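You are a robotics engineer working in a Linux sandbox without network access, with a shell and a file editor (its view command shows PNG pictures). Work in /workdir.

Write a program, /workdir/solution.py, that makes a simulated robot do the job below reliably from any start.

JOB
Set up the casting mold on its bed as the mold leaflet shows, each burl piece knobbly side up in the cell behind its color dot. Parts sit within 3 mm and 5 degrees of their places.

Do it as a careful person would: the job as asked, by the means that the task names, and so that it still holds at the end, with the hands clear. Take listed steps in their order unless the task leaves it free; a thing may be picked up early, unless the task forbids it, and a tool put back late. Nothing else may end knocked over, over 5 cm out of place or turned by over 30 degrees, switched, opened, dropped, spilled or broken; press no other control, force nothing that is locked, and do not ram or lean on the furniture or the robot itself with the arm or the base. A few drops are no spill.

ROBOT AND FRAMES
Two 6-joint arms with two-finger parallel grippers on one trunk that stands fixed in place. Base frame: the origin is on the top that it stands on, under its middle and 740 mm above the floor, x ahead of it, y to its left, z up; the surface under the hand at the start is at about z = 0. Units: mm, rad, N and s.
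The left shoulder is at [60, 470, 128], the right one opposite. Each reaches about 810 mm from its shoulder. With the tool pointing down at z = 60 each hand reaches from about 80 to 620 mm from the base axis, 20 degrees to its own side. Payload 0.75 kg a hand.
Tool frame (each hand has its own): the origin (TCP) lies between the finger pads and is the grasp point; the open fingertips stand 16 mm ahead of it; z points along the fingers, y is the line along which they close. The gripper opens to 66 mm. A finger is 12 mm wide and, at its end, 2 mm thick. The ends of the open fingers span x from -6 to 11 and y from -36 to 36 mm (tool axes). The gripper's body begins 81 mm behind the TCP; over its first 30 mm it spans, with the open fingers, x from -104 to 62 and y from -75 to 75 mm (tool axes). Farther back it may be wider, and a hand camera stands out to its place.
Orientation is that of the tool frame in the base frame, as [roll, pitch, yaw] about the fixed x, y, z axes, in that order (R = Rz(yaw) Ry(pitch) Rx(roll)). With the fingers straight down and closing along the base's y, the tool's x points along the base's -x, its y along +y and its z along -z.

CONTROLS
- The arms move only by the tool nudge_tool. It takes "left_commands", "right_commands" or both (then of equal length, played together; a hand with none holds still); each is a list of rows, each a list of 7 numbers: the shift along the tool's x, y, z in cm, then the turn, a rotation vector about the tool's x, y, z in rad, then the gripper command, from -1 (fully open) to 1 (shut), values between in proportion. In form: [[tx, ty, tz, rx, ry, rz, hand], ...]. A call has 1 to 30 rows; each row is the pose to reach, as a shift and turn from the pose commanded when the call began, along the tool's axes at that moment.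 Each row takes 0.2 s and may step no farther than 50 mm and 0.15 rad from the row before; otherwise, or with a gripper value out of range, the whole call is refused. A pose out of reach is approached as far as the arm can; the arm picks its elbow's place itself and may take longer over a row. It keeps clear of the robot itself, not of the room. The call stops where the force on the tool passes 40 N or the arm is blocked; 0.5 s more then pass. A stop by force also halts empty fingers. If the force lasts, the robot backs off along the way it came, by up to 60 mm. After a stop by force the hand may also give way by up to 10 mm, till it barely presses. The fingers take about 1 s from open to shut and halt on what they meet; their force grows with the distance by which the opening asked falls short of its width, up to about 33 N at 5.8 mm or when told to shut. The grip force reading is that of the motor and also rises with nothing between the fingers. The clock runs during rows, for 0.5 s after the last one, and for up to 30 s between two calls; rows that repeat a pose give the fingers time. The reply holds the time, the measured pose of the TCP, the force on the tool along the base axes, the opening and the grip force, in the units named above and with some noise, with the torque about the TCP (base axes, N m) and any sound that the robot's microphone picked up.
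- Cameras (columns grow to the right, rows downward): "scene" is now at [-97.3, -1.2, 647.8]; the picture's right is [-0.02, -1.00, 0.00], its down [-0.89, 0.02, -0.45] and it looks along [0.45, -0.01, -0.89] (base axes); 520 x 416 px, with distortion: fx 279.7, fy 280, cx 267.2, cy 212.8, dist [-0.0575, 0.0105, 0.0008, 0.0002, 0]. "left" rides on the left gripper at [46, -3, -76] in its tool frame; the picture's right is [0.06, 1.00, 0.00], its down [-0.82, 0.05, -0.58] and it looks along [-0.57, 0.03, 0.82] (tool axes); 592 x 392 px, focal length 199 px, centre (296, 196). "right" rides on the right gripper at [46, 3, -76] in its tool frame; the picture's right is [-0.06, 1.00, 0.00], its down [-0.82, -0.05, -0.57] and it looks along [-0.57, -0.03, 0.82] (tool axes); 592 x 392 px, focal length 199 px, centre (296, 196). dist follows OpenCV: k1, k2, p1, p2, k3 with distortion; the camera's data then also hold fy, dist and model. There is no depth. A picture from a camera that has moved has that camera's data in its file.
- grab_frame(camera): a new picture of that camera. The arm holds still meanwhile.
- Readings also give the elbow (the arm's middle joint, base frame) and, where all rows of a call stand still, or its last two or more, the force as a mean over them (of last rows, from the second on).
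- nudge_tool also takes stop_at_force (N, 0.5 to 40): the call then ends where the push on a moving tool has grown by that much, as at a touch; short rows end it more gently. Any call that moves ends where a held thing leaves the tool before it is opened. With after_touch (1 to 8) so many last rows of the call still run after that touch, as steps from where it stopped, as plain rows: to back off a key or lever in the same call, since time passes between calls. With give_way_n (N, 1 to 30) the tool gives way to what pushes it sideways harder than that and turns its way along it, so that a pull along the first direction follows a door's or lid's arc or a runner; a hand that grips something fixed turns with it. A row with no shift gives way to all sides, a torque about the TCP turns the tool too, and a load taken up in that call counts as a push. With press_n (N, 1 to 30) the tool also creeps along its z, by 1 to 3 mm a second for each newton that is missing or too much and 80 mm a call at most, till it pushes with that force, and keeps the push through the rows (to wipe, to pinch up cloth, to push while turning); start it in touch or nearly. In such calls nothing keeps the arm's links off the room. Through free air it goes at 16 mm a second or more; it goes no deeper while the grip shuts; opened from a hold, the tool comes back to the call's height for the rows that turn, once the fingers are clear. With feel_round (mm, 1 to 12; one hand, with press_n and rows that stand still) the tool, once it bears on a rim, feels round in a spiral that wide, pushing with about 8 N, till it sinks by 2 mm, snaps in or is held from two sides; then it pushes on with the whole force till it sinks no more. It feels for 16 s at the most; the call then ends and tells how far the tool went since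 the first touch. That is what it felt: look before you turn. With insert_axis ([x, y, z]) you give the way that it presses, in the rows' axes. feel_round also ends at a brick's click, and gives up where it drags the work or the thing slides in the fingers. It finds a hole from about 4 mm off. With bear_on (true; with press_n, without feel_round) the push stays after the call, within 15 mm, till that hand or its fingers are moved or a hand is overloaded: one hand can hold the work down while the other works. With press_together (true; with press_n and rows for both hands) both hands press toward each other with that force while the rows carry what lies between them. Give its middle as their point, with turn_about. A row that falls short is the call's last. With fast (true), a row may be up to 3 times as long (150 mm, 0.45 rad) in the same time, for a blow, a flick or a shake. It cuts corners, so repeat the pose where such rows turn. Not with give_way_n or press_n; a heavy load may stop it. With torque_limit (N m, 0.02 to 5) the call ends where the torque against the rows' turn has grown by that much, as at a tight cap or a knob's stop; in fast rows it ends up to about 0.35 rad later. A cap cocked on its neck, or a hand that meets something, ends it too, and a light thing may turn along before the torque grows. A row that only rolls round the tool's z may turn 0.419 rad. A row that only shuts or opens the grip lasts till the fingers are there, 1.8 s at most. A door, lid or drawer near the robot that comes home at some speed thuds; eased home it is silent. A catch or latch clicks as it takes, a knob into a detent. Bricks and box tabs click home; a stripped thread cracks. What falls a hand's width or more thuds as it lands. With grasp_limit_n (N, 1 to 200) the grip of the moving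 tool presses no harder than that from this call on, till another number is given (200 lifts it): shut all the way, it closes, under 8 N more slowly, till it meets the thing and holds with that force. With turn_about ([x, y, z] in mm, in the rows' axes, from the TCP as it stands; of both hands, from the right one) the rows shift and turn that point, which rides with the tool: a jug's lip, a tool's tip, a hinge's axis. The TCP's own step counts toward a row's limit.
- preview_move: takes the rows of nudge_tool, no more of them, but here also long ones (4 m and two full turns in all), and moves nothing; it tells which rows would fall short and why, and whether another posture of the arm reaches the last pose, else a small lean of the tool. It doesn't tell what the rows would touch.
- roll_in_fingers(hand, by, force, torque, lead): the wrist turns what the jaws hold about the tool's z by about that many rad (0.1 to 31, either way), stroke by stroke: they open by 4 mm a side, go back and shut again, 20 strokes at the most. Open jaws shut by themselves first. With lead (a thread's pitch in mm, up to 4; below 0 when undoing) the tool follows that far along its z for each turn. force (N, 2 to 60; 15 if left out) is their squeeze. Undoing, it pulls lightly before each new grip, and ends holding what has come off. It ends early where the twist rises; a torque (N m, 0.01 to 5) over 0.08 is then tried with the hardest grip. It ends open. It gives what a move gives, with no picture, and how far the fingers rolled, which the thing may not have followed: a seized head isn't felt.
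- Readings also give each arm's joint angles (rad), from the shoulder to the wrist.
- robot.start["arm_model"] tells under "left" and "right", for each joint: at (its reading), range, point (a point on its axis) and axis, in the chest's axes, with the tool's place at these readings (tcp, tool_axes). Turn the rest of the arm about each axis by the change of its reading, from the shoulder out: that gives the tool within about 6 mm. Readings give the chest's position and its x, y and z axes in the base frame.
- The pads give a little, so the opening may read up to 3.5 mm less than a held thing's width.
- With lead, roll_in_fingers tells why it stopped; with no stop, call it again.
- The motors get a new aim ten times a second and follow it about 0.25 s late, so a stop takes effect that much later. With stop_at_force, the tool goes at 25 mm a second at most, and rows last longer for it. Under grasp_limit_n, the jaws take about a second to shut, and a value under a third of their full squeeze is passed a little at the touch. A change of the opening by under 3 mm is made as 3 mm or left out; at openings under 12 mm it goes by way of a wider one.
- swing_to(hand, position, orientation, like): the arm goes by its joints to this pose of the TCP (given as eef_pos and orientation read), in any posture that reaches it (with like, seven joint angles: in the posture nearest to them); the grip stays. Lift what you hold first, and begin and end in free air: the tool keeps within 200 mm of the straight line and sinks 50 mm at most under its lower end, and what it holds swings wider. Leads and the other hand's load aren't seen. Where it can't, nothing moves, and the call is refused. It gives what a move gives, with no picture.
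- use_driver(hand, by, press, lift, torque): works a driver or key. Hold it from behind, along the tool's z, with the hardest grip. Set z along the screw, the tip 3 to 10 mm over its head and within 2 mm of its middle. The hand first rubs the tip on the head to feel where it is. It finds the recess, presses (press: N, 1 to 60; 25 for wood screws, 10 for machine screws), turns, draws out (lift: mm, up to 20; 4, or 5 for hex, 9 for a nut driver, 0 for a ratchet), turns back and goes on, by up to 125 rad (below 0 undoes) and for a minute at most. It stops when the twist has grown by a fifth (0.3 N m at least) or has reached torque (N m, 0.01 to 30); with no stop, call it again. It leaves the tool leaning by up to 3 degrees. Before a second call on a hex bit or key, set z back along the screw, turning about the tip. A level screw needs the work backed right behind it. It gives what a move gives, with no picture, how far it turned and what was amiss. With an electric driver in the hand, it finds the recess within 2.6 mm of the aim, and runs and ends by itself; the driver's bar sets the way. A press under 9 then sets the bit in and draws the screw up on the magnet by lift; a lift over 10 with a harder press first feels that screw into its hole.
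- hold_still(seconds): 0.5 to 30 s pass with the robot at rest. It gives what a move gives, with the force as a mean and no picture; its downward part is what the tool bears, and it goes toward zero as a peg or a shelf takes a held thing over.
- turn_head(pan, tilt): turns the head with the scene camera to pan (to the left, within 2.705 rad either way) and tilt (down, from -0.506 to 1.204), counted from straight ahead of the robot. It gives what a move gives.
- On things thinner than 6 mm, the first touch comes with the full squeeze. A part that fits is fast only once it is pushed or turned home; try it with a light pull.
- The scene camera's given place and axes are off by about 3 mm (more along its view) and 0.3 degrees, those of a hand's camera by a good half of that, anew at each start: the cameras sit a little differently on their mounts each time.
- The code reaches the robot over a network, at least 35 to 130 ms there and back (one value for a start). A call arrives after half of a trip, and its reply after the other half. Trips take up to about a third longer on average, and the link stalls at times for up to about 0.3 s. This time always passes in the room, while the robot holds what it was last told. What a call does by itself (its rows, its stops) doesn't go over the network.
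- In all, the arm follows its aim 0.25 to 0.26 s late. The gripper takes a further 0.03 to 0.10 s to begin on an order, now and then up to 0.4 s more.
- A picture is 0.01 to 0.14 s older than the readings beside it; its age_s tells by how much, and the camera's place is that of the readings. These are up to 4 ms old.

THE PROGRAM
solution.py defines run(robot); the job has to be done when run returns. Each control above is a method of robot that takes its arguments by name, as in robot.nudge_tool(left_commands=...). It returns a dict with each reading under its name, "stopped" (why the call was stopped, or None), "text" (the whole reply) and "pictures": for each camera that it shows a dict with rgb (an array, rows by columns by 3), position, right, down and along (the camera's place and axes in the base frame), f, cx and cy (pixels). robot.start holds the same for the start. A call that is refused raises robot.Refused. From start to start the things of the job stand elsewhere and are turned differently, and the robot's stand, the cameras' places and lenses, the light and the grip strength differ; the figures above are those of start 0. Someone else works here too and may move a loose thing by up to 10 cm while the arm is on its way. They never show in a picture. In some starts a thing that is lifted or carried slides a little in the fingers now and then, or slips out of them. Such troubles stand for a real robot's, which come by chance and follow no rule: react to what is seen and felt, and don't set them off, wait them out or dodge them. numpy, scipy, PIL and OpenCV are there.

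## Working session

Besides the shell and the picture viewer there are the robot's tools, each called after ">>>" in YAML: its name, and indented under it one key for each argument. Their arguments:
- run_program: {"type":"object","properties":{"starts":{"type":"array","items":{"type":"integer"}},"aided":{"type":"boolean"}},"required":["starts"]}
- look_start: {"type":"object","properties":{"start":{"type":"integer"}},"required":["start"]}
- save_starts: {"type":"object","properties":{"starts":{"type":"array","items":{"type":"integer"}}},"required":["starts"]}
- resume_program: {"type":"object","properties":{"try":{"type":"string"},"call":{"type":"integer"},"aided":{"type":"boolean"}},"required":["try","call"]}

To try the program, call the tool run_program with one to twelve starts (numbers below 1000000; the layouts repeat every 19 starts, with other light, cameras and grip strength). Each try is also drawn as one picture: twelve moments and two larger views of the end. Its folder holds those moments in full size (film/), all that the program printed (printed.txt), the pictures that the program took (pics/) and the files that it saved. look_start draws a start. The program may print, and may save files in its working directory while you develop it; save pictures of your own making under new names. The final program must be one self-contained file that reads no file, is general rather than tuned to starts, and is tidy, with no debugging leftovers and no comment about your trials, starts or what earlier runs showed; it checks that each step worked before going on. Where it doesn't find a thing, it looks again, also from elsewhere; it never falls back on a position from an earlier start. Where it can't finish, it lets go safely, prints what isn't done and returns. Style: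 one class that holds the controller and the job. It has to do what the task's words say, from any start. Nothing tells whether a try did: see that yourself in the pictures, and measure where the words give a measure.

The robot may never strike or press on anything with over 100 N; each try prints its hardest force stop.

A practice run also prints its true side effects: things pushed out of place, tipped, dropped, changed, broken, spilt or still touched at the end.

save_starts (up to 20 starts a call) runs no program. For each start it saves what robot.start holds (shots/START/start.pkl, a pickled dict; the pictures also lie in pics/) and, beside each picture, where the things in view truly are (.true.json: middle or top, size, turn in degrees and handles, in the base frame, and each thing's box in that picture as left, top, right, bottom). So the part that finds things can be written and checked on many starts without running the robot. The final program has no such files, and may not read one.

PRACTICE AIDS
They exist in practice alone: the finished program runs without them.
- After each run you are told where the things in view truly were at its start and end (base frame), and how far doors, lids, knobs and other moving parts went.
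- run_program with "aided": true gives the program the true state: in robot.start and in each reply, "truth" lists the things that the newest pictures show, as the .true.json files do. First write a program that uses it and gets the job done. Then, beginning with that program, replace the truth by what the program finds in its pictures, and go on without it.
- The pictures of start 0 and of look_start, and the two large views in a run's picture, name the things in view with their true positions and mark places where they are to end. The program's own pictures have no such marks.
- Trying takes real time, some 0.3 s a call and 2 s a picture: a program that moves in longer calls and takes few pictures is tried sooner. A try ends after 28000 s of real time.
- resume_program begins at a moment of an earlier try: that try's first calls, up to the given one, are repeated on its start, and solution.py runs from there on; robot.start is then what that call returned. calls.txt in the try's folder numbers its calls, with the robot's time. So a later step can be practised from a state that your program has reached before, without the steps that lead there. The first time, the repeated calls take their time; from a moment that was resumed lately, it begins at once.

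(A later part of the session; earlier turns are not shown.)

```bash
cd /workdir && cat src/c_job.py | sed -n 1,420p
```

```text
# ------------------------------------------------------------------ the job

STAGES = ('wall', 'divider', 'burl', 'yoke')
LEAN = .17  # by how much a part is leant as it enters its seat
CELL_REACH = 13  # how deep the fingers may go between the walls, which yield a little
CELL_OPENING = 3.2  # and by how much they open there
CENTRED, TOLERANCE = 1.7, 3  # how near to its place a burl piece is set, and has to be
TOUCH, PRESS = 2.5, 7  # the pushes (N) that tell a touch and that bring a part home
MOST_SPLAY = 3.5  # by how much the walls' tops may part
HOME = {'wall': 1.6, 'divider': 4, 'yoke': 2.1}  # how high a part may read when it is home
MOST_TILT = .3  # how far the hand follows the tilt of a fallen part
SHOVE = 60  # how far a part is pushed that the fingers cannot get round
PATIENCE = 24  # after so many troubles the job is given up

# How far below its top a standing part is gripped, and at which places along it, the best first.
GRIPS = {'wall': (26, (0, -38, 38, -68, 68)), 'divider': (21, (5,)), 'burl': (11, (0,)),
         'yoke': (12, (12, -14, 38, -38))}
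GRIP_LEANS = np.radians((0, 10, 20, 30, 42, -12, -24, -38))


def alike(shape, frame):
    """The poses of an upright shape that look the same as this one."""
    return [frame] if shape is WALL else [frame, frame @ turn(z=PI)]


def place_in(seat, part):
    """The seat's pose, turned the way that the part is."""
    return min(alike(part.shape, seat.pose), key=lambda goal: np.abs(goal - part.pose).sum())


def filled(seats):
    return [seat for seat in seats if seat.part]


def unseat(part):
    if part.seat:
        part.seat.part = None
    part.seat = None


def slides_at(seat, goal):
    """The seat's ways to slide in, along the x and y of a part at this pose."""
    return (seat.slides @ goal[:3, :2]).round()


def leaning(shape, slide):
    """The turn that dips the edge of a part that leads as it slides this way."""
    return turn(-LEAN * slide[1], 2 * slide[0] / shape.size[0])


class Trouble(Exception):
    """A step did not work."""


SETBACKS = Trouble, ValueError, cv2.error  # the last two come of pictures that make no sense


class MoldSetter:
    """The controller of both arms, and the job that they do."""

    def __init__(self, robot):
        self.robot = robot
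        self.arms = [self.make_arm(name) for name in HANDS]
        self.note(robot.start)
        self.bed = None
        self.seats = []
        self.parts = [Record(shape=shape, pose=None, guesses=[], eye=None, seat=None)
                      for shape in (WALL, WALL, *[DIVIDER] * 4, *BURLS.values(), YOKE, YOKE)]
        self.leaflets = []
        self.scene = None
        self.decoys = []
        self.failed_picks = []
        self.spilt = False  # whether a missing part may have fallen into the mold
        self.troubles = 0

    # -------------------------------------------------------------- moving

    def make_arm(self, name):
        start = self.robot.start
        reading = self.read_pose(start, name)
        shoulder = np.add(start['arm_model'][name]['point'][1], start['chest position'])
        return Record(name=name, shoulder=shoulder, command=reading, reading=reading,
                      errors=np.zeros(len(ARM_SIGMAS)), spread=np.diag(ARM_SIGMAS ** 2),
                      last_look=reading, lag=np.array([0, -.012, -.005, 0, 0, 0]),
                      heading=np.zeros(6), grip=-1.0, held=None, hold=None, width=0,
                      drags=[2], parked=False, learnt=False)

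    @staticmethod
    def read_pose(reply, name):
        rotation = Rotation.from_euler('xyz', reply[name + '_orientation']).as_matrix()
        return pose(reply[name + '_eef_pos'], rotation)

    def note(self, reply):
        for arm in self.arms:
            arm.reading = self.read_pose(reply, arm.name)
            arm.tool = true_tool(arm, arm.reading)
            arm.gap = reply[arm.name + '_finger_gap']
            arm.push = reply[arm.name + '_wrist_force'][2]
            if arm.held:
                arm.held.pose = arm.tool @ arm.hold

    def play(self, arm, commands):
        """Send the tool's command through these poses."""
        path = [arm.command]
        for command in commands:
            start, step = path[-1], offset(command, path[-1])
            count = int(max(np.linalg.norm(step[:3]) / 48, np.linalg.norm(step[3:]) / .145)) + 1
            path += [motion(step * (k + 1) / count, start[:3, 3]) @ start for k in range(count)]
        steps = [offset(inverse(arm.command) @ command, np.eye(4)) for command in path[1:31]]
        rows = [[*(step[:3] / 10).tolist(), *step[3:].tolist(), arm.grip] for step in steps]
        try:
            reply = self.robot.nudge_tool(**{arm.name + '_commands': rows})
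        except self.robot.Refused as refusal:
            raise Trouble(f'a move was refused: {refusal}')
        arm.command = arm.command @ motion(steps[-1])
        self.note(reply)
        if reply['stopped']:
            arm.command, arm.heading = arm.reading, np.zeros(6)
            raise Trouble(f'the {arm.name} arm stopped: {reply["stopped"]}')
        if 'out of reach' in reply['text']:
            self.start_afresh(arm)
        if arm.held and arm.gap < arm.width - 4:
            raise Trouble(f'the {arm.held.shape.kind} has slipped out')
        if path[31:]:
            self.play(arm, path[31:])

    @staticmethod
    def start_afresh(arm):
        """Count on from the reading, when it is no longer known what the robot's command is."""
        arm.command, arm.lag = arm.reading, -FRICTION_LAG * arm.heading

    @staticmethod
    def path(arm, start, goal, stride):
        """Poses along a straight line, with the wrist turning as its joints allow."""
        first, last = (joint_angles(arm.shoulder, end) for end in (start, goal))
        way = goal[:3, 3] - start[:3, 3]
        count = int(max(np.linalg.norm(way) / stride, np.abs(last - first).max() / .12)) + 1
        return [pose(start[:3, 3] + share * way,
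                     tool_pose(arm.shoulder, first + share * (last - first))[:3, :3])
                for share in np.arange(1, count + 1) / count]

    def go(self, arm, goal, stride=30):
        """Move the tool through free air, allowing for the joints' sag and friction."""
        commands, previous = [], joint_angles(arm.shoulder, arm.reading)
        for waypoint in self.path(arm, arm.reading, reading_for(arm, goal), stride):
            angles = joint_angles(arm.shoulder, waypoint)
            moving = np.abs(angles - previous) > .12 * FRICTION_LAG + 3e-4
            arm.heading = np.where(moving, np.sign(angles - previous), arm.heading)
            commands.append(tool_pose(arm.shoulder, angles + arm.lag + FRICTION_LAG * arm.heading))
            previous = angles
        arm.parked = False
        self.play(arm, commands)
        behind = joint_angles(arm.shoulder, arm.command) - joint_angles(arm.shoulder, arm.reading)
        arm.lag = np.clip(behind - FRICTION_LAG * arm.heading, -.07, .07)

    def creep(self, arm, *twists, pivot=(0, 0, 0)):
        """Add small twists to the command, one after the other, gently."""
        now, commands = joint_angles(arm.shoulder, arm.reading), []
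        angles = joint_angles(arm.shoulder, arm.command)
        for twist in twists:
            goal = reading_for(arm, motion(twist, pivot) @ arm.tool)
            change = joint_angles(arm.shoulder, goal) - now
            count = 3 + int(np.abs(change).max() / .02)
            commands += [tool_pose(arm.shoulder, angles + change * (k + 1) / count)
                         for k in range(count)]
            angles = angles + change
        self.play(arm, commands + commands[-1:] * 2)

    def reach(self, arm, goal, within=1.5, tries=5, stride=30):
        """Go to a pose in free air and correct till the tool is there."""
        for _ in range(tries):
            self.go(arm, goal, stride)
            miss = offset(goal, arm.tool)
            if np.linalg.norm(miss * (1, 1, .6, 100, 100, 100)) < within:
                return
        if np.linalg.norm(miss[:3]) > within + 4:
            self.start_afresh(arm)
            raise Trouble(f'the {arm.name} arm does not get to its goal')

    @staticmethod
    def outline(arm):
        """Points on the hand and on what it holds, in the tool's frame."""
        held = [carry(arm.hold, arm.held.shape.corners)] if arm.held else []
        return np.vstack([hand_points(arm.gap), *held])

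    def lowest(self, arm, tool):
        return carry(tool, self.outline(arm))[:, 2].min()

    def rise(self, arm):
        """Straight up, till everything on the table is passed over."""
        missing = TRAVEL_HEIGHT - self.lowest(arm, arm.tool)
        if missing > 12:
            self.go(arm, raised(arm.tool, missing), stride=12)

    def cross(self, arm, goal):
        """Up and across to a pose, or to over it, by a way that keeps off the leaflets."""
        self.rise(arm)
        goal = raised(goal, max(TRAVEL_HEIGHT - self.lowest(arm, goal), 0))
        points = self.outline(arm)
        enough = min(30, *(self.room(carry(end, points)) - 3 for end in (arm.tool, goal)))
        direct = self.path(arm, arm.tool, goal, 20)
        routes = [[goal]] + [[shift(x) @ direct[int(share * len(direct))], goal]
                             for x in (-40, 40, -80, 80, -120, -160) for share in (.5, .25, .75)]

        def room_along(route):
            return min(enough, *(self.room(carry(tool, points))
                                 for start, end in zip([arm.tool] + route, route)
                                 for tool in self.path(arm, start, end, 20)))
        if room_along(routes[0]) < enough:
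            routes = [max(routes, key=room_along)]
        for waypoint in routes[0]:
            self.go(arm, waypoint)

    def travel(self, arm, goal, within=3):
        """Up, across and down to a pose, with the other arm out of the way."""
        for other in self.arms:
            if other is not arm and not other.held:
                self.park(other)
        across = offset(goal, arm.tool)
        if np.hypot(*across[:2]) > 12 or np.linalg.norm(across[3:]) > .2:
            self.cross(arm, goal)
        self.reach(arm, goal, within, stride=15)

    def park(self, arm):
        if not arm.parked:
            self.cross(arm, shift(240, 500 * np.sign(arm.shoulder[1]), 170) @ DOWN)
            arm.parked = True

    def set_gap(self, arm, gap):
        grip = float(np.clip(1 - gap / (FULL_GAP / 2), -1, 1))
        if abs(grip - arm.grip) > .01:
            arm.grip = grip
            self.play(arm, [arm.command] * 2)

    # -------------------------------------------------------------- seeing

    def bodies(self):
        return [self.bed] + [part for part in self.parts if part.pose is not None]

    def floor_at(self, spots):
        """The height of what a thing would stand on at these spots."""
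        local = np.abs(carry(inverse(self.bed.pose), spots) - BED.middle)
        return np.where((local[:, :2] < BED.size[:2] / 2).all(1), BED_TOP, 0)

    def on_bed(self, shape, frame):
        """Whether any of a shape at this pose is over the bed."""
        return self.floor_at(carry(frame, shape.points)).any()

    def seat_near(self, part):
        """The seat that a part is in or nearly in, or None."""
        near = (seat for seat in self.seats if seat.shape is part.shape and not seat.part
                and np.linalg.norm(offset(part.pose, seat.pose)[:3]) < 8)
        return part.seat or next(near, None)

    def scene_view(self, pan=0):
        self.robot.turn_head(pan=pan, tilt=1.05)
        return make_view(self.robot.grab_frame(camera='scene')['pictures']['scene'])

    def survey(self):
        """Find the bed, the leaflets and the loose parts with the scene camera.

        It sees little of what is in the mold, so parts that are at their seats keep their poses.
        """
        for arm in self.arms:
            self.park(arm)
        self.scene = self.scene_view()
        wood = cv2.erode(hue_map(self.scene, WOOD), np.ones((7, 7)))
        self.scene.wood = cv2.dilate(wood, np.ones((9, 9)))
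        self.leaflets = find_leaflets(self.scene)[1]
        for pan in (0, .3, -.3):
            found = find_bed(self.scene_view(pan) if pan else self.scene)
            if found or self.bed:
                break
        else:
            raise Trouble('the bed is not in sight')
        if not self.bed or found and mismatch(found.pose, self.bed.pose) > 14:
            self.set_bed(found)
        for part in self.parts:
            if part.pose is not None and not self.seat_near(part):
                part.pose = None
        self.spot_missing(self.scene, least=.3)

    def set_bed(self, bed):
        """Begin anew with the bed where it is now; what is seated on it has moved along."""
        seats = self.make_seats(bed)
        for old, new in zip(self.seats, seats):
            if old.part:
                old.part.pose = bed.pose @ inverse(self.bed.pose) @ old.part.pose
                new.part, old.part.seat = old.part, new
        self.bed, self.seats = bed, seats
        for arm in self.arms:
            arm.learnt = False

    def spot_missing(self, view, least):
        """Look for the parts whose places are not known, in what nothing else explains."""
        pixels = np.indices(view.clear.shape)[::-1].reshape(2, -1).T
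        beyond = self.leaflet_room(at_height(view, pixels, 0)).reshape(view.clear.shape) < 4
        taken = find_leaflets(view)[0] | beyond | (view.clear < .5)
        for x, y, radius, _ in BED.dots:
            (dot,), (depth,) = project(view, carry(self.bed.pose, [(x, y, BED_TOP)]))
            cv2.circle(taken, np.int32(dot.clip(-5e3, 5e3).round()).tolist(),
                       int(radius * view.focal[0] / max(depth, 50)), 1, -1)
        for part in self.missing():
            paint = paint_map(view, part.shape.colour) * (1 - taken)
            for body in self.decoys + self.bodies():
                if (body.shape.colour == part.shape.colour).all():
                    paint *= 1 - cv2.dilate(silhouette(view, body), np.ones((3, 3)))
            self.spot(part, view, paint, least)

    def spot(self, part, view, paint, least):
        """Find a loose part roughly by its top, with a guess for each way that it may rest there.

        A find counts if at least this share of the part's edges is in the picture.
        """
        shape = part.shape
        wood = cv2.blur(hue_map(view, WOOD), (17, 17)) * (shape is DIVIDER)
        prior = spread((5, 5, .01, 1e-4, 1e-4, 4 / shape.size[0]))

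        def floor(spots):
            on_holder = sample(wood, project(view, spots * (1, 1, 0))[0][None])[0] > .2
            return np.maximum(self.floor_at(spots), HOLDER_FLOOR * on_holder)

        def matches(among):
            found = [search_top(view, paint, among, shape, rest, floor)
                     for rest in (UPRIGHT, LYING, ON_END)[:2 + (shape.kind == 'burl')]]
            return sorted(found, key=lambda match: -match.score - .15 * stands(match.pose))
        for _ in range(3):
            seeds = seeds_in(view, paint)
            best = matches(seeds)[0] if len(seeds) else None
            if not best or best.score < (.33 if shape is WALL else .2):
                return
            spots = at_height(view, seeds, 30)
            near = np.linalg.norm(spots - spots[best.seed], axis=1) < 25
            fits = [self.fit_part(view, part, match.pose, prior) for match in matches(seeds[near])]
            if max(fit.share for fit in fits) > least:
                part.pose, part.guesses = fits[0].pose, [fit.pose for fit in fits]
                part.eye = view.camera[:3, 3]
                return
            paint = paint * (1 - silhouette(view, Record(shape=shape, pose=best.pose)))

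    @staticmethod
    def make_seats(bed):
        """The parts' places in the leaflet's order, each with its depth and its ways to slide in.

        Walls slide outward, which leaves the dividers the most room.
        """
        def seat(name, shape, x, y, z, yaw, depth, slides=((1, 0), (-1, 0))):
            return Record(name=name, shape=shape, part=None, miss=0, depth=depth,
                          slides=slides @ bed.pose[:3, :2].T,
                          pose=bed.pose @ shift(x, y, z) @ turn(z=yaw))
        top = GROOVE_FLOOR + WALL_HEIGHT
        notch = GROOVE_FLOOR + NOTCH_FLOOR
        walls = [seat(f'{name} wall', WALL, 0, side * WALL_Y, GROOVE_FLOOR, yaw,
                      BED_TOP - GROOVE_FLOOR, [(1, side)])
                 for name, side, yaw in (('near', -1, 0), ('far', 1, PI))]
        dividers = [seat(f'divider {k + 1}', DIVIDER, x, 0, BED_TOP, PI / 2, top - BED_TOP)
                    for k, x in enumerate(SLOT_X)]
        burls = [seat(f'{dye} burl piece', BURLS[dye], x, 0, BED_TOP, PI / 2, top - BED_TOP,
                      [(0, 0)]) for x, _, _, dye in bed.shape.dots]
        yokes = [seat(f'{name} yoke', YOKE, x, 0, notch - YOKE_LEG, PI / 2, top - notch)
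                 for name, x in (('left', -NOTCH_X), ('right', NOTCH_X))]
        return walls + dividers + burls + yokes

    def look(self, arm):
        """Take a picture with a hand's camera, and calibrate the arm on the mold in it."""
        view = make_view(self.robot.grab_frame(camera=arm.name)['pictures'][arm.name])
        mask_fingers(view, arm.gap)
        kept = np.exp(-mismatch(arm.reading, arm.last_look) / 150 - .02)
        arm.last_look = arm.reading
        arm.errors[LOCAL] *= kept
        arm.spread[LOCAL] *= kept
        arm.spread[:, LOCAL] *= kept
        arm.spread[LOCAL, LOCAL] += np.diag(ARM_SIGMAS[LOCAL] ** 2) * (1 - kept ** 2)
        self.place_camera(arm, view)
        view.agreement = self.calibrate(arm, view)
        return view

    @staticmethod
    def place_camera(arm, view):
        view.camera = true_camera(arm, arm.reading)
        arm.tool = true_tool(arm, arm.reading)
        if arm.held:
            arm.held.pose = arm.tool @ arm.hold

    def calibrate(self, arm, view):
        """Update the arm's errors from the bed and the seated parts, as a Kalman filter does."""
        nudges = np.diag(ARM_SIGMAS * .01)
        gain = np.array([offset(true_camera(arm, arm.reading, arm.errors + nudge), view.camera)
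                         for nudge in nudges]).T / np.diag(nudges)
        prior = gain @ arm.spread @ gain.T
        fixed = [self.bed] + [part for part in self.parts
                              if part.seat and part.shape.kind in ('wall', 'divider')]
        fit = align(view, fixed, self.bodies(), view.camera[:3, 3], prior, noise=1)
        if fit.matched < 50 or fit.share < .5:
            return 0
        blend = arm.spread @ gain.T @ np.linalg.inv(prior)
        arm.errors = arm.errors - blend @ fit.twist
        arm.spread = arm.spread - blend @ (prior - fit.spread) @ blend.T
        self.place_camera(arm, view)
        return fit.share

    def fit_part(self, view, part, guess, prior, pivot=None, blind=False):
        """The pose near the guess at which the part fits the picture best."""
        trial = Record(shape=part.shape, pose=guess)
        if part.shape.kind == 'burl':
            view = stencil(view, part.shape)
        pivot = carry(guess, part.shape.middle) if pivot is None else pivot
        others = [body for body in self.bodies() if body is not part]
        fit = align(view, [trial], [trial] + others, pivot, prior, blind=blind)
        fit.pose = motion(fit.twist, pivot) @ guess
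        return fit

    def fit_twice(self, view, part, guess, priors, lowest=-np.inf, **options):
        """Fit with a tight prior and with a wide one, which counts only if it is clearly better."""
        tight, wide = (self.fit_part(view, part, guess, prior, **options) for prior in priors)
        better = wide.matched > 1.08 * tight.matched + 3 and wide.share > tight.share + .04
        return wide if better and wide.pose[2, 3] > lowest else tight
```

```bash
cd /workdir && cat src/c_job.py | sed -n 420,830p
```

```text
    def measure_held(self, arm, view):
        """Update the held part's pose in the tool. It can slide down and swing between the pads."""
        part = arm.held
        view = Record(**{**vars(view), 'clear': np.ones_like(view.clear)})
        level = np.cross(arm.tool[:3, 1], (0, 0, 1))
        level /= np.linalg.norm(level)
        pads = pose(rotation=np.c_[level, arm.tool[:3, 1], np.cross(level, arm.tool[:3, 1])])
        swing = .006 if part.shape.kind == 'burl' else .06
        priors = (spread((.5, .2, .4, .002, .006, .003), pads),
                  spread((1.5, .2, 5, .002, swing, .003), pads))
        fit = self.fit_twice(view, part, part.pose, priors, pivot=arm.tool[:3, 3],
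                             blind=part.shape.kind in ('divider', 'yoke'))
        if fit.share > .3:
            part.pose, arm.hold = fit.pose, inverse(arm.tool) @ fit.pose
        return fit.share > .3

    def suppositions(self, part):
        """Ever wilder sets of poses that a loose part may have, each with the sigmas to fit by."""
        shape, guesses = part.shape, part.guesses or [part.pose]
        level = []
        for guess in guesses:
            rolls = (0,) if shape is DIVIDER else range(4) if abs(guess[2, 0]) > .7 else (0, 2)
            level += [guess @ about_middle(shape, turn(x=roll * PI / 2) @ turn(z=yaw))
                      for roll in rolls for yaw in ((0, PI) if shape is WALL else (0,))]
        yaw = 7 / shape.size[0]
        yield level, (6, 6, .2, .003, .003, yaw)
        sightline = part.eye - part.pose[:3, 3]
        lifts = [pose(sightline * height / sightline[2])
                 for height in ((0, 12, 28, 40) if self.on_bed(shape, part.pose) else (0, 12))]
        yield [lift @ guess for guess in level for lift in lifts], (7, 7, 5, .1, .1, yaw)
        yield ([lift @ guess @ about_middle(shape, turn(x=roll)) for guess in guesses
                for lift in lifts[::2] for roll in (-1, -.5, .5, 1)], (9, 9, 7, .15, .15, yaw))

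    def identify(self, view, part):
        """Measure how a loose part rests, starting from its guesses. True if it is seen."""
        def merit(fit):
            return fit.cover * (1 - .1 * (fit.pose[2, 2] < -.7)) - fit.extent / 2
        best = None
        good, poor = (.65, .4) if part.shape.kind == 'burl' else (.8, .5)
        for guesses, sigmas in self.suppositions(part):
            fits = [self.fit_part(view, part, guess, spread(sigmas)) for guess in guesses]
            fit = max(fits, key=merit)
            if best is None or merit(fit) > max(merit(best), 0) + .1 * best.cover + 4:
                best = fit
            if best.share > good and best.matched > 60:
                break
        if best.share < poor or best.matched < 15:
            return False
        part.pose, part.guesses = best.pose, []
        if (part.shape is DIVIDER and part.pose[2, 2] < 0
                or part.shape.kind == 'burl' and is_reversed(view, part, self.bodies())):
            part.pose = part.pose @ about_middle(part.shape, turn(x=PI))
        return True

    # -------------------------------------------------------------- planning

    @staticmethod
    def grasps(shape, rest, shared, higher=0):
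        """Ways to hold a resting part from above: the tool's pose in its frame, the width, a cost.

        A shared grasp leaves room for the other hand. Beside a yoke, the corner of a leaning
        finger has to stay above the next divider, or it would wedge there.
        """
        depth, places = GRIPS[shape.kind]
        placed = resting(shape, rest)
        ends = carry(placed, shape.boxes[0].T if shape is YOKE else shape.corners)
        size = np.ptp(ends, axis=0)
        height = ends[:, 2].max() - min(depth - higher, size[2] - 2.5)
        tips = inverse(placed) @ shift(*ends.mean(0)[:2], height)
        grasps = []
        for quarter in range(4):
            length, width = np.roll(size[:2], quarter)
            if width > (50 if shared else 60):
                continue
            aside = min(.28 * length, 26)
            for lean, place in product(GRIP_LEANS, (aside, -aside) if shared else places):
                corner = 5 * abs(np.sin(lean)) * (shape is YOKE and not shared)
                tool = (tips @ turn(z=quarter * PI / 2) @ shift(-place, 0, corner) @ turn(y=-lean)
                        @ DOWN @ shift(z=-FINGERTIP))
                cost = ((12 if lean < 0 else 5) * abs(lean) + 200 * max(abs(lean) - .53, 0)
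                        + (0 if shared else abs(place - places[0]) ** 3 / 8000))
                grasps.append(Record(tool=tool, width=width, opening=min(width + 24, FULL_GAP),
                                     cost=cost, shared=shared))
        return grasps

    def grasps_for(self, part):
        """The grasps for a part as it rests.

        One that lies flat is to be handed over. A yoke on the walls is taken above the dividers.
        """
        rest = rest_of(part.pose)
        flat = rest is not UPRIGHT and tilt_of(part.pose) < MOST_TILT
        on_walls = part.shape is YOKE and middle_of(part)[2] > NOTCH_FLOOR
        return self.grasps(part.shape, rest, shared=flat, higher=3 * on_walls)

    @staticmethod
    def grasping(part, grasp):
        """The tool's pose for a grasp, clear of the table and following a tilt only so far."""
        tool = part.pose @ grasp.tool
        axis = np.cross(part.pose[:3, :3] @ rest_of(part.pose)[2, :3], (0, 0, 1))
        righting = axis * max(tilt_of(part.pose) - MOST_TILT, 0) / (np.linalg.norm(axis) + 1e-9)
        tool = motion(np.r_[0, 0, 0, righting], carry(tool, (0, 0, FINGERTIP / 2))) @ tool
        return raised(tool, max(.5 - carry(tool, hand_points(grasp.opening))[:, 2].min(), 0))

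    def strain(self, arm, tool):
        """The cost of working at this pose and of hovering over it."""
        cost = 0
        for each in (tool, raised(tool, 75)):
            angles = joint_angles(arm.shoulder, each)
            stretch = np.linalg.norm(wrist_of(arm.shoulder, each))
            if stretch > 588 or (angles < JOINT_LOW).any() or (angles > JOINT_HIGH).any():
                return np.inf
            cost += max(stretch - 500, 0) ** 2 / 800 + max(280 - stretch, 0) ** 2 / 400
        return cost

    def leaflet_room(self, points):
        """For each point, how far it is before or beside the leaflets, which lean back."""
        least = np.full(len(points), np.inf)
        for first, last in self.leaflets:
            length = np.linalg.norm(last - first)
            along = (last - first) / length
            ahead = np.array([-along[1], along[0]]) * np.sign(-along[1])
            before = .33 * points[:, 2] - (points[:, :2] - first) @ ahead
            beside = np.abs((points[:, :2] - (first + last) / 2) @ along) - length / 2
            least = np.minimum(least, np.maximum(before, beside))
        return least

    def room(self, points):
        """How near these points come to the camera's pole, the arms' feet and the leaflets."""
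        least = np.minimum(np.hypot(points[:, 0], points[:, 1]) - 35, self.leaflet_room(points))
        for arm in self.arms:
            apart = np.linalg.norm((points - arm.shoulder)[:, :2], axis=1)
            least = np.minimum(least, apart - np.maximum(105 - points[:, 2] / 4, 70))
        return least.min()

    def crowding(self, tool, gap, part):
        """The cost of how near the hand comes to other things at this pose."""
        points = carry(tool, hand_points(gap))
        low = points[points[:, 2] < max(90, points[:, 2].min() + 1)]
        near = min([distances(low, body).min() for body in self.bodies() if body is not part
                    and np.linalg.norm(body.pose[:3, 3] - tool[:3, 3]) < 230] + [low[:, 2].min()])
        room = self.room(points)
        if near < 0 or room < 0:
            return np.inf
        spots = project(self.scene, low * (1, 1, 0) + (0, 0, HOLDER_TOP / 2))[0]
        on_holder = (sample(self.scene.wood, spots[None])[0] * (low[:, 2] < HOLDER_TOP)).max()
        cramped = max(35 - room, 0) ** 2 / 30 + 10 * max(8 - room, 0)
        return 60 / (near + 2) + cramped + 60 * on_holder

    def effort(self, arm, tool, gap, part):
        return self.strain(arm, tool) + self.crowding(tool, gap, part)

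    def costs(self, part, tools, gaps):
        """For each arm, the cost of working on the part at each of these poses and openings."""
        costs = np.array([[self.strain(arm, tool) for tool in tools] for arm in self.arms])
        for k in np.flatnonzero(np.isfinite(costs).any(0)):
            costs[:, k] += self.crowding(tools[k], gaps[k], part)
        return costs

    def pick_costs(self, part, grasps, frame):
        """A trouble may have come from the grasp, so after troubles others get their chance."""
        dice = np.random.default_rng(self.troubles)
        chance = dice.uniform(0, min(2 * self.troubles, 12), len(grasps))
        tools = [self.grasping(Record(pose=frame), grasp) for grasp in grasps]
        own = [grasp.cost + np.linalg.norm((tool - frame @ grasp.tool)[:3], axis=0) @ (0, 50, 0, 5)
               for grasp, tool in zip(grasps, tools)]
        gaps = [[grasp.opening for grasp in grasps]]
        if self.on_bed(part.shape, frame):  # open fingers may stand round a divider too
            gaps.append([grasp.width + 10 for grasp in grasps])
        return chance + own + np.max([self.costs(part, tools, each) for each in gaps], axis=0)

    def put_costs(self, part, grasps, frame):
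        tools = [frame @ grasp.tool for grasp in grasps]
        return self.costs(part, tools, [grasp.width for grasp in grasps])

    def seat_costs(self, part, grasps, seat, goal):
        costs = self.put_costs(part, grasps, raised(goal, 12 * (seat.shape.kind == 'burl')))
        entries = [goal @ leaning(seat.shape, slide) for slide in slides_at(seat, goal)]
        entering = [[min(self.strain(arm, entry @ grasp.tool) for entry in entries)
                     for grasp in grasps] for arm in self.arms]
        return costs + np.minimum(entering, 100) / 3

    def cheapest(self, plans, grasps):
        """The best of plans that are given as costs, part, seat and goal, with arm and grasp."""
        costs, part, seat, goal = min(plans, key=lambda plan: plan[0].min())
        hand, index = np.unravel_index(costs.argmin(), costs.shape)
        return Record(arm=self.arms[hand], grasp=grasps[index], part=part, seat=seat, goal=goal,
                      cost=costs.min())

    def plan(self, parts, seats):
        """The cheapest way to bring one of these parts to one of these seats, or nearer to it.

        A plan without a goal only lifts the part, to right it or to put it aside.
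        """
        standing = [part for part in parts if stands(part.pose)]
        if not (standing and seats):
            part = parts[self.troubles % len(parts)]
            grasps = self.grasps_for(part)
            costs = self.pick_costs(part, grasps, part.pose)
            return self.cheapest([(costs, part, None, None)], grasps)
        grasps = self.grasps(seats[0].shape, UPRIGHT, shared=False)
        picks = [(self.pick_costs(part, grasps, part.pose), part) for part in standing]
        handiest_pick, handiest = min(picks, key=lambda item: item[0].min())
        puts = [(self.seat_costs(handiest, grasps, seat, goal), seat, goal)
                for seat in seats for goal in alike(seat.shape, seat.pose)]
        plans = [(pick + put, part, seat, goal) for pick, part in picks for put, seat, goal in puts]
        if min(costs.min() for costs, *_ in plans) > 70:
            best_put = np.min([put for put, *_ in puts], axis=0)
            for spot in self.free_spots(handiest, UPRIGHT, 24):
                costs = handiest_pick + self.put_costs(handiest, grasps, spot)
                if np.isfinite(costs.min()):
                    onward = (self.pick_costs(handiest, grasps, spot) + best_put).min()
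                    plans.append((costs + onward + 10, handiest, None, spot))
        return self.cheapest(plans, grasps)

    def footprint(self, part, frame):
        """Points under and round a part at this pose, and the share of bare mat there."""
        rest = rest_of(frame)
        half = extent(part.shape, rest) / 2 + 14
        patch = [(x, y, 0) for x in np.linspace(-half[0], half[0], 13)
                 for y in np.linspace(-half[1], half[1], 7)]
        points = carry(frame @ pose(part.shape.middle) @ inverse(rest), patch) * (1, 1, 0)
        colours = sample(self.scene.image, project(self.scene, points)[0][None])[0]
        return points, np.mean(np.linalg.norm(hue(colours) - hue(MAT), axis=1) < .2)

    def free_spots(self, part, rest, count):
        """Poses for the resting part on bare mat, first those that both arms reach best."""
        others = [body for body in self.bodies() if body is not part]
        dice = np.random.default_rng(self.troubles)
        draws = dice.uniform((90, -350, 0), (480, 350, 2 * PI), (2000, 3))
        spots = []
        for x, y, yaw in sorted(draws, key=lambda draw: np.hypot(draw[0] - 60, 470 + abs(draw[1]))):
            spot = shift(x, y) @ turn(z=yaw) @ resting(part.shape, rest)
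            points, bare = self.footprint(part, spot)
            if (bare > .93 and self.room(points) > 35
                    and all(distances(points + (0, 0, 5), body).min() > 0 for body in others)):
                spots.append(spot)
            if len(spots) == count:
                break
        return spots

    def meeting(self, giver, taker):
        """The best pose of the held part for a hand-over, and the grasp of the hand that takes it.

        The hands meet in a V, and the taking one comes from what is to be the part's top.
        """
        part, side = giver.held, np.sign(giver.shoulder[1])
        giving = inverse(giver.hold)
        choices = [(np.inf, None, None)]
        rest = UPRIGHT if abs(giving[2, 2]) < .7 else LYING
        for grasp in self.grasps(part.shape, rest, shared=True):
            hands = ((giver, giving, hand_points(giver.gap)),
                     (taker, grasp.tool, hand_points(FULL_GAP)))
            apart = cdist(*(carry(tool, points) for _, tool, points in hands)).min()
            if apart < 8:
                continue
            axes = Rotation.align_vectors([(0, -side, -1), (0, side, -1)],
                                          [giving[:3, 2], grasp.tool[:3, 2]])[0].as_matrix()
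            for x, y, yaw in product((190, 250, 310), (-170, 0, 170), (-.5, 0, .5)):
                frame = shift(x, y, 150) @ turn(z=yaw) @ pose(-axes @ part.shape.middle, axes)
                cost = 200 / apart + grasp.cost + 4 * abs(yaw) + 5 * self.on_bed(part.shape, frame)
                for arm, tool, _ in hands:
                    cost += self.effort(arm, frame @ tool, FULL_GAP, part)
                choices.append((cost, frame, grasp))
        _, frame, grasp = min(choices, key=lambda choice: choice[0])
        if grasp is None:
            raise Trouble(f'there is no way to hand the {part.shape.kind} over')
        return frame, grasp

    # -------------------------------------------------------------- handling

    def viewpoint(self, arm, x, y, z, yaw, lean):
        """A pose over the bed, on the arm's side of it, drawn back till the arm has room."""
        side = np.sign(arm.shoulder[1])
        tool = (pose(self.bed.pose[:3, 3] + (x, side * y, z)) @ turn(z=side * np.radians(yaw))
                @ turn(y=-np.radians(lean)) @ DOWN)
        for _ in range(40):
            if self.room(carry(tool, hand_points(FULL_GAP))) < 35 and tool[0, 3] > 150:
                tool = shift(x=-6) @ tool
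            elif np.linalg.norm(wrist_of(arm.shoulder, tool)) > 555:
                tool = shift(y=6 * side) @ tool
        return tool

    def learn_arm(self, arm):
        """Calibrate an arm on views of the bed from several poses."""
        views = [(-30, 120, 200, 0, 0), (0, 110, 130, -70, 15), (-50, 40, 130, 0, 0),
                 (-30, 70, 150, 50, 0), (-60, 20, 170, 0, 15)]
        self.set_gap(arm, FULL_GAP)
        for first in range(3):
            arm.errors, arm.spread = np.zeros(len(ARM_SIGMAS)), np.diag(ARM_SIGMAS ** 2)
            shares = []
            for spot in np.roll(views, first, axis=0):
                self.travel(arm, self.viewpoint(arm, *spot), within=15)
                shares.append(self.look(arm).agreement)
            if sorted(shares)[1] > .55:
                arm.learnt = True
                return
        raise Trouble(f'the {arm.name} camera does not see the bed')

    def look_from(self, arm, goal, within):
        self.travel(arm, goal, within)
        self.set_gap(arm, FULL_GAP)
        return self.look(arm)

    def search(self):
        """Look for missing parts from elsewhere: with the hands, and with the head turned.

        What is not seen anywhere may be hidden in the mold.
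        """
        def views():
            for aside in (0, 200, 330):
                for arm in self.arms:
                    spot = self.viewpoint(arm, -20, aside, 170 + aside / 8, 0, 0)
                    yield self.look_from(arm, spot, 15)
                    self.park(arm)
                    if not aside:
                        yield self.scene_view(.45 * np.sign(arm.shoulder[1]))
        for view in views():
            self.spot_missing(view, least=.55)
            if not self.missing():
                return
        decoys, self.decoys = self.decoys, []
        suspected = self.spilt
        self.spilt = all(self.on_bed(decoy.shape, decoy.pose) for decoy in decoys)
        if not (suspected and self.spilt and self.take_apart()):
            raise Trouble(f'a {self.missing()[0].shape.kind} is not in sight')

    def lose(self, part, why):
        """Forget where a part is, and pass over that place when it is next looked for."""
        self.decoys.append(Record(shape=part.shape, pose=part.pose))
        part.pose = None
        raise Trouble(why)

    def inspect(self, plan):
        """Hover over the plan's part and measure it, from two places if need be. Gives the arm."""
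        arm, part = plan.arm, plan.part
        hover = raised(self.grasping(part, plan.grasp), 55)
        if not np.isfinite(plan.cost):
            arm = min(self.arms, key=lambda arm: np.linalg.norm(arm.shoulder - part.pose[:3, 3]))
            x, y, _ = part.pose[:3, 3] - self.bed.pose[:3, 3]
            hover = self.viewpoint(arm, x - 30, y * np.sign(arm.shoulder[1]), 110, 0, 0)
        if not (self.identify(self.look_from(arm, hover, 5), part)
                or self.identify(self.look_from(arm, self.beside(arm, hover), 5), part)):
            self.lose(part, f'the {part.shape.kind} is not where it was seen')
        return arm

    def beside(self, arm, tool):
        """A pose a little higher and to the roomier side, for a slanting view."""
        def ease(side):
            return min(self.room(carry(side, hand_points(FULL_GAP))), 40) - self.strain(arm, side)
        return max((raised(tool @ shift(y=y), 15) for y in (-40, 40)), key=ease)

    def take(self, arm, part, grasp):
        """Lower the fingers round the part, shut them and lift it. Gives the grasp as made."""
        before = self.grasping(part, grasp)
        above = top_of(part.shape, part.pose) - tip_height(before) + 10
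        found = self.identify(self.look_from(arm, raised(before, above + 8), 3), part)
        if not stands(part.pose):
            grasp = min(self.grasps_for(part),
                        key=lambda each: mismatch(self.grasping(part, each), before))
        goal = self.grasping(part, grasp)
        if not found or np.linalg.norm(offset(goal, before)[3:]) > .3:
            raise Trouble(f'the {part.shape.kind} is not as it was seen')
        self.set_gap(arm, grasp.opening)
        self.reach(arm, raised(goal, above + 4), within=2.5)
        if not self.descend(arm, np.eye(4), goal, 0, stride=4):
            if offset(arm.tool, goal)[2] > (above - 10) / 2:
                raise Trouble(f'the fingers met something at the {part.shape.kind}')
            self.creep(arm, (0, 0, self.load(arm) / 3, 0, 0, 0))
        self.grip(arm, part, part.pose, grasp)
        if self.on_bed(part.shape, part.pose):
            self.withdraw(arm, GROOVE_FLOOR + WALL_HEIGHT)
        self.go(arm, raised(arm.tool, 14), stride=4)
        self.rise(arm)
        return grasp

    def grip(self, arm, part, frame, grasp):
        """Shut the fingers on the part at this pose. A tilted part may wedge at any width."""
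        self.set_gap(arm, 0)
        if abs(arm.gap + 1 - grasp.width) > 4 and (arm.gap < 5 or tilt_of(frame) < MOST_TILT):
            raise Trouble(f'the fingers missed the {part.shape.kind}')
        # The pads centre and square the part; it keeps its place in their plane.
        planned = inverse(grasp.tool)
        slip = offset(inverse(arm.tool) @ frame, planned) * (1, 0, 1, 0, 1, 0)
        arm.held, arm.hold, arm.width = part, motion(slip, planned[:3, 3]) @ planned, arm.gap

    def shove(self, part):
        """Push a part along its length to a better place, with shut fingers. False without room."""
        rest = rest_of(part.pose)
        grasps = self.grasps(part.shape, rest, shared=True)
        length, _, height = extent(part.shape, rest)
        along = (part.pose @ inverse(rest))[:3, 0]
        tips = middle_of(part) + (0, 0, max(height / 2 - 10, 2.5 - height / 2))
        choices = []
        for way in (0, PI):
            heading = turn(z=np.arctan2(along[1], along[0]) + way)
            landing = pose(SHOVE * heading[:3, 0]) @ part.pose
            bare = self.footprint(part, landing)[1]
            gain = 100 * bare - self.pick_costs(part, grasps, landing).min()
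            for arm, facing in product(self.arms, (0, PI)):
                ends = [pose(tips) @ heading @ shift(x - length / 2) @ turn(z=facing) @ DOWN
                        @ shift(z=-FINGERTIP) for x in (-16, SHOVE - 6)]
                cost = sum(self.effort(arm, tool, 0, part) for tool in ends)
                choices.append((cost - gain, arm, *ends))
        cost, arm, start, end = min(choices, key=lambda choice: choice[0])
        if not np.isfinite(cost):
            return False
        self.travel(arm, raised(start, 30))
        self.set_gap(arm, 0)
        if not self.descend(arm, np.eye(4), start, 0, stride=3):
```

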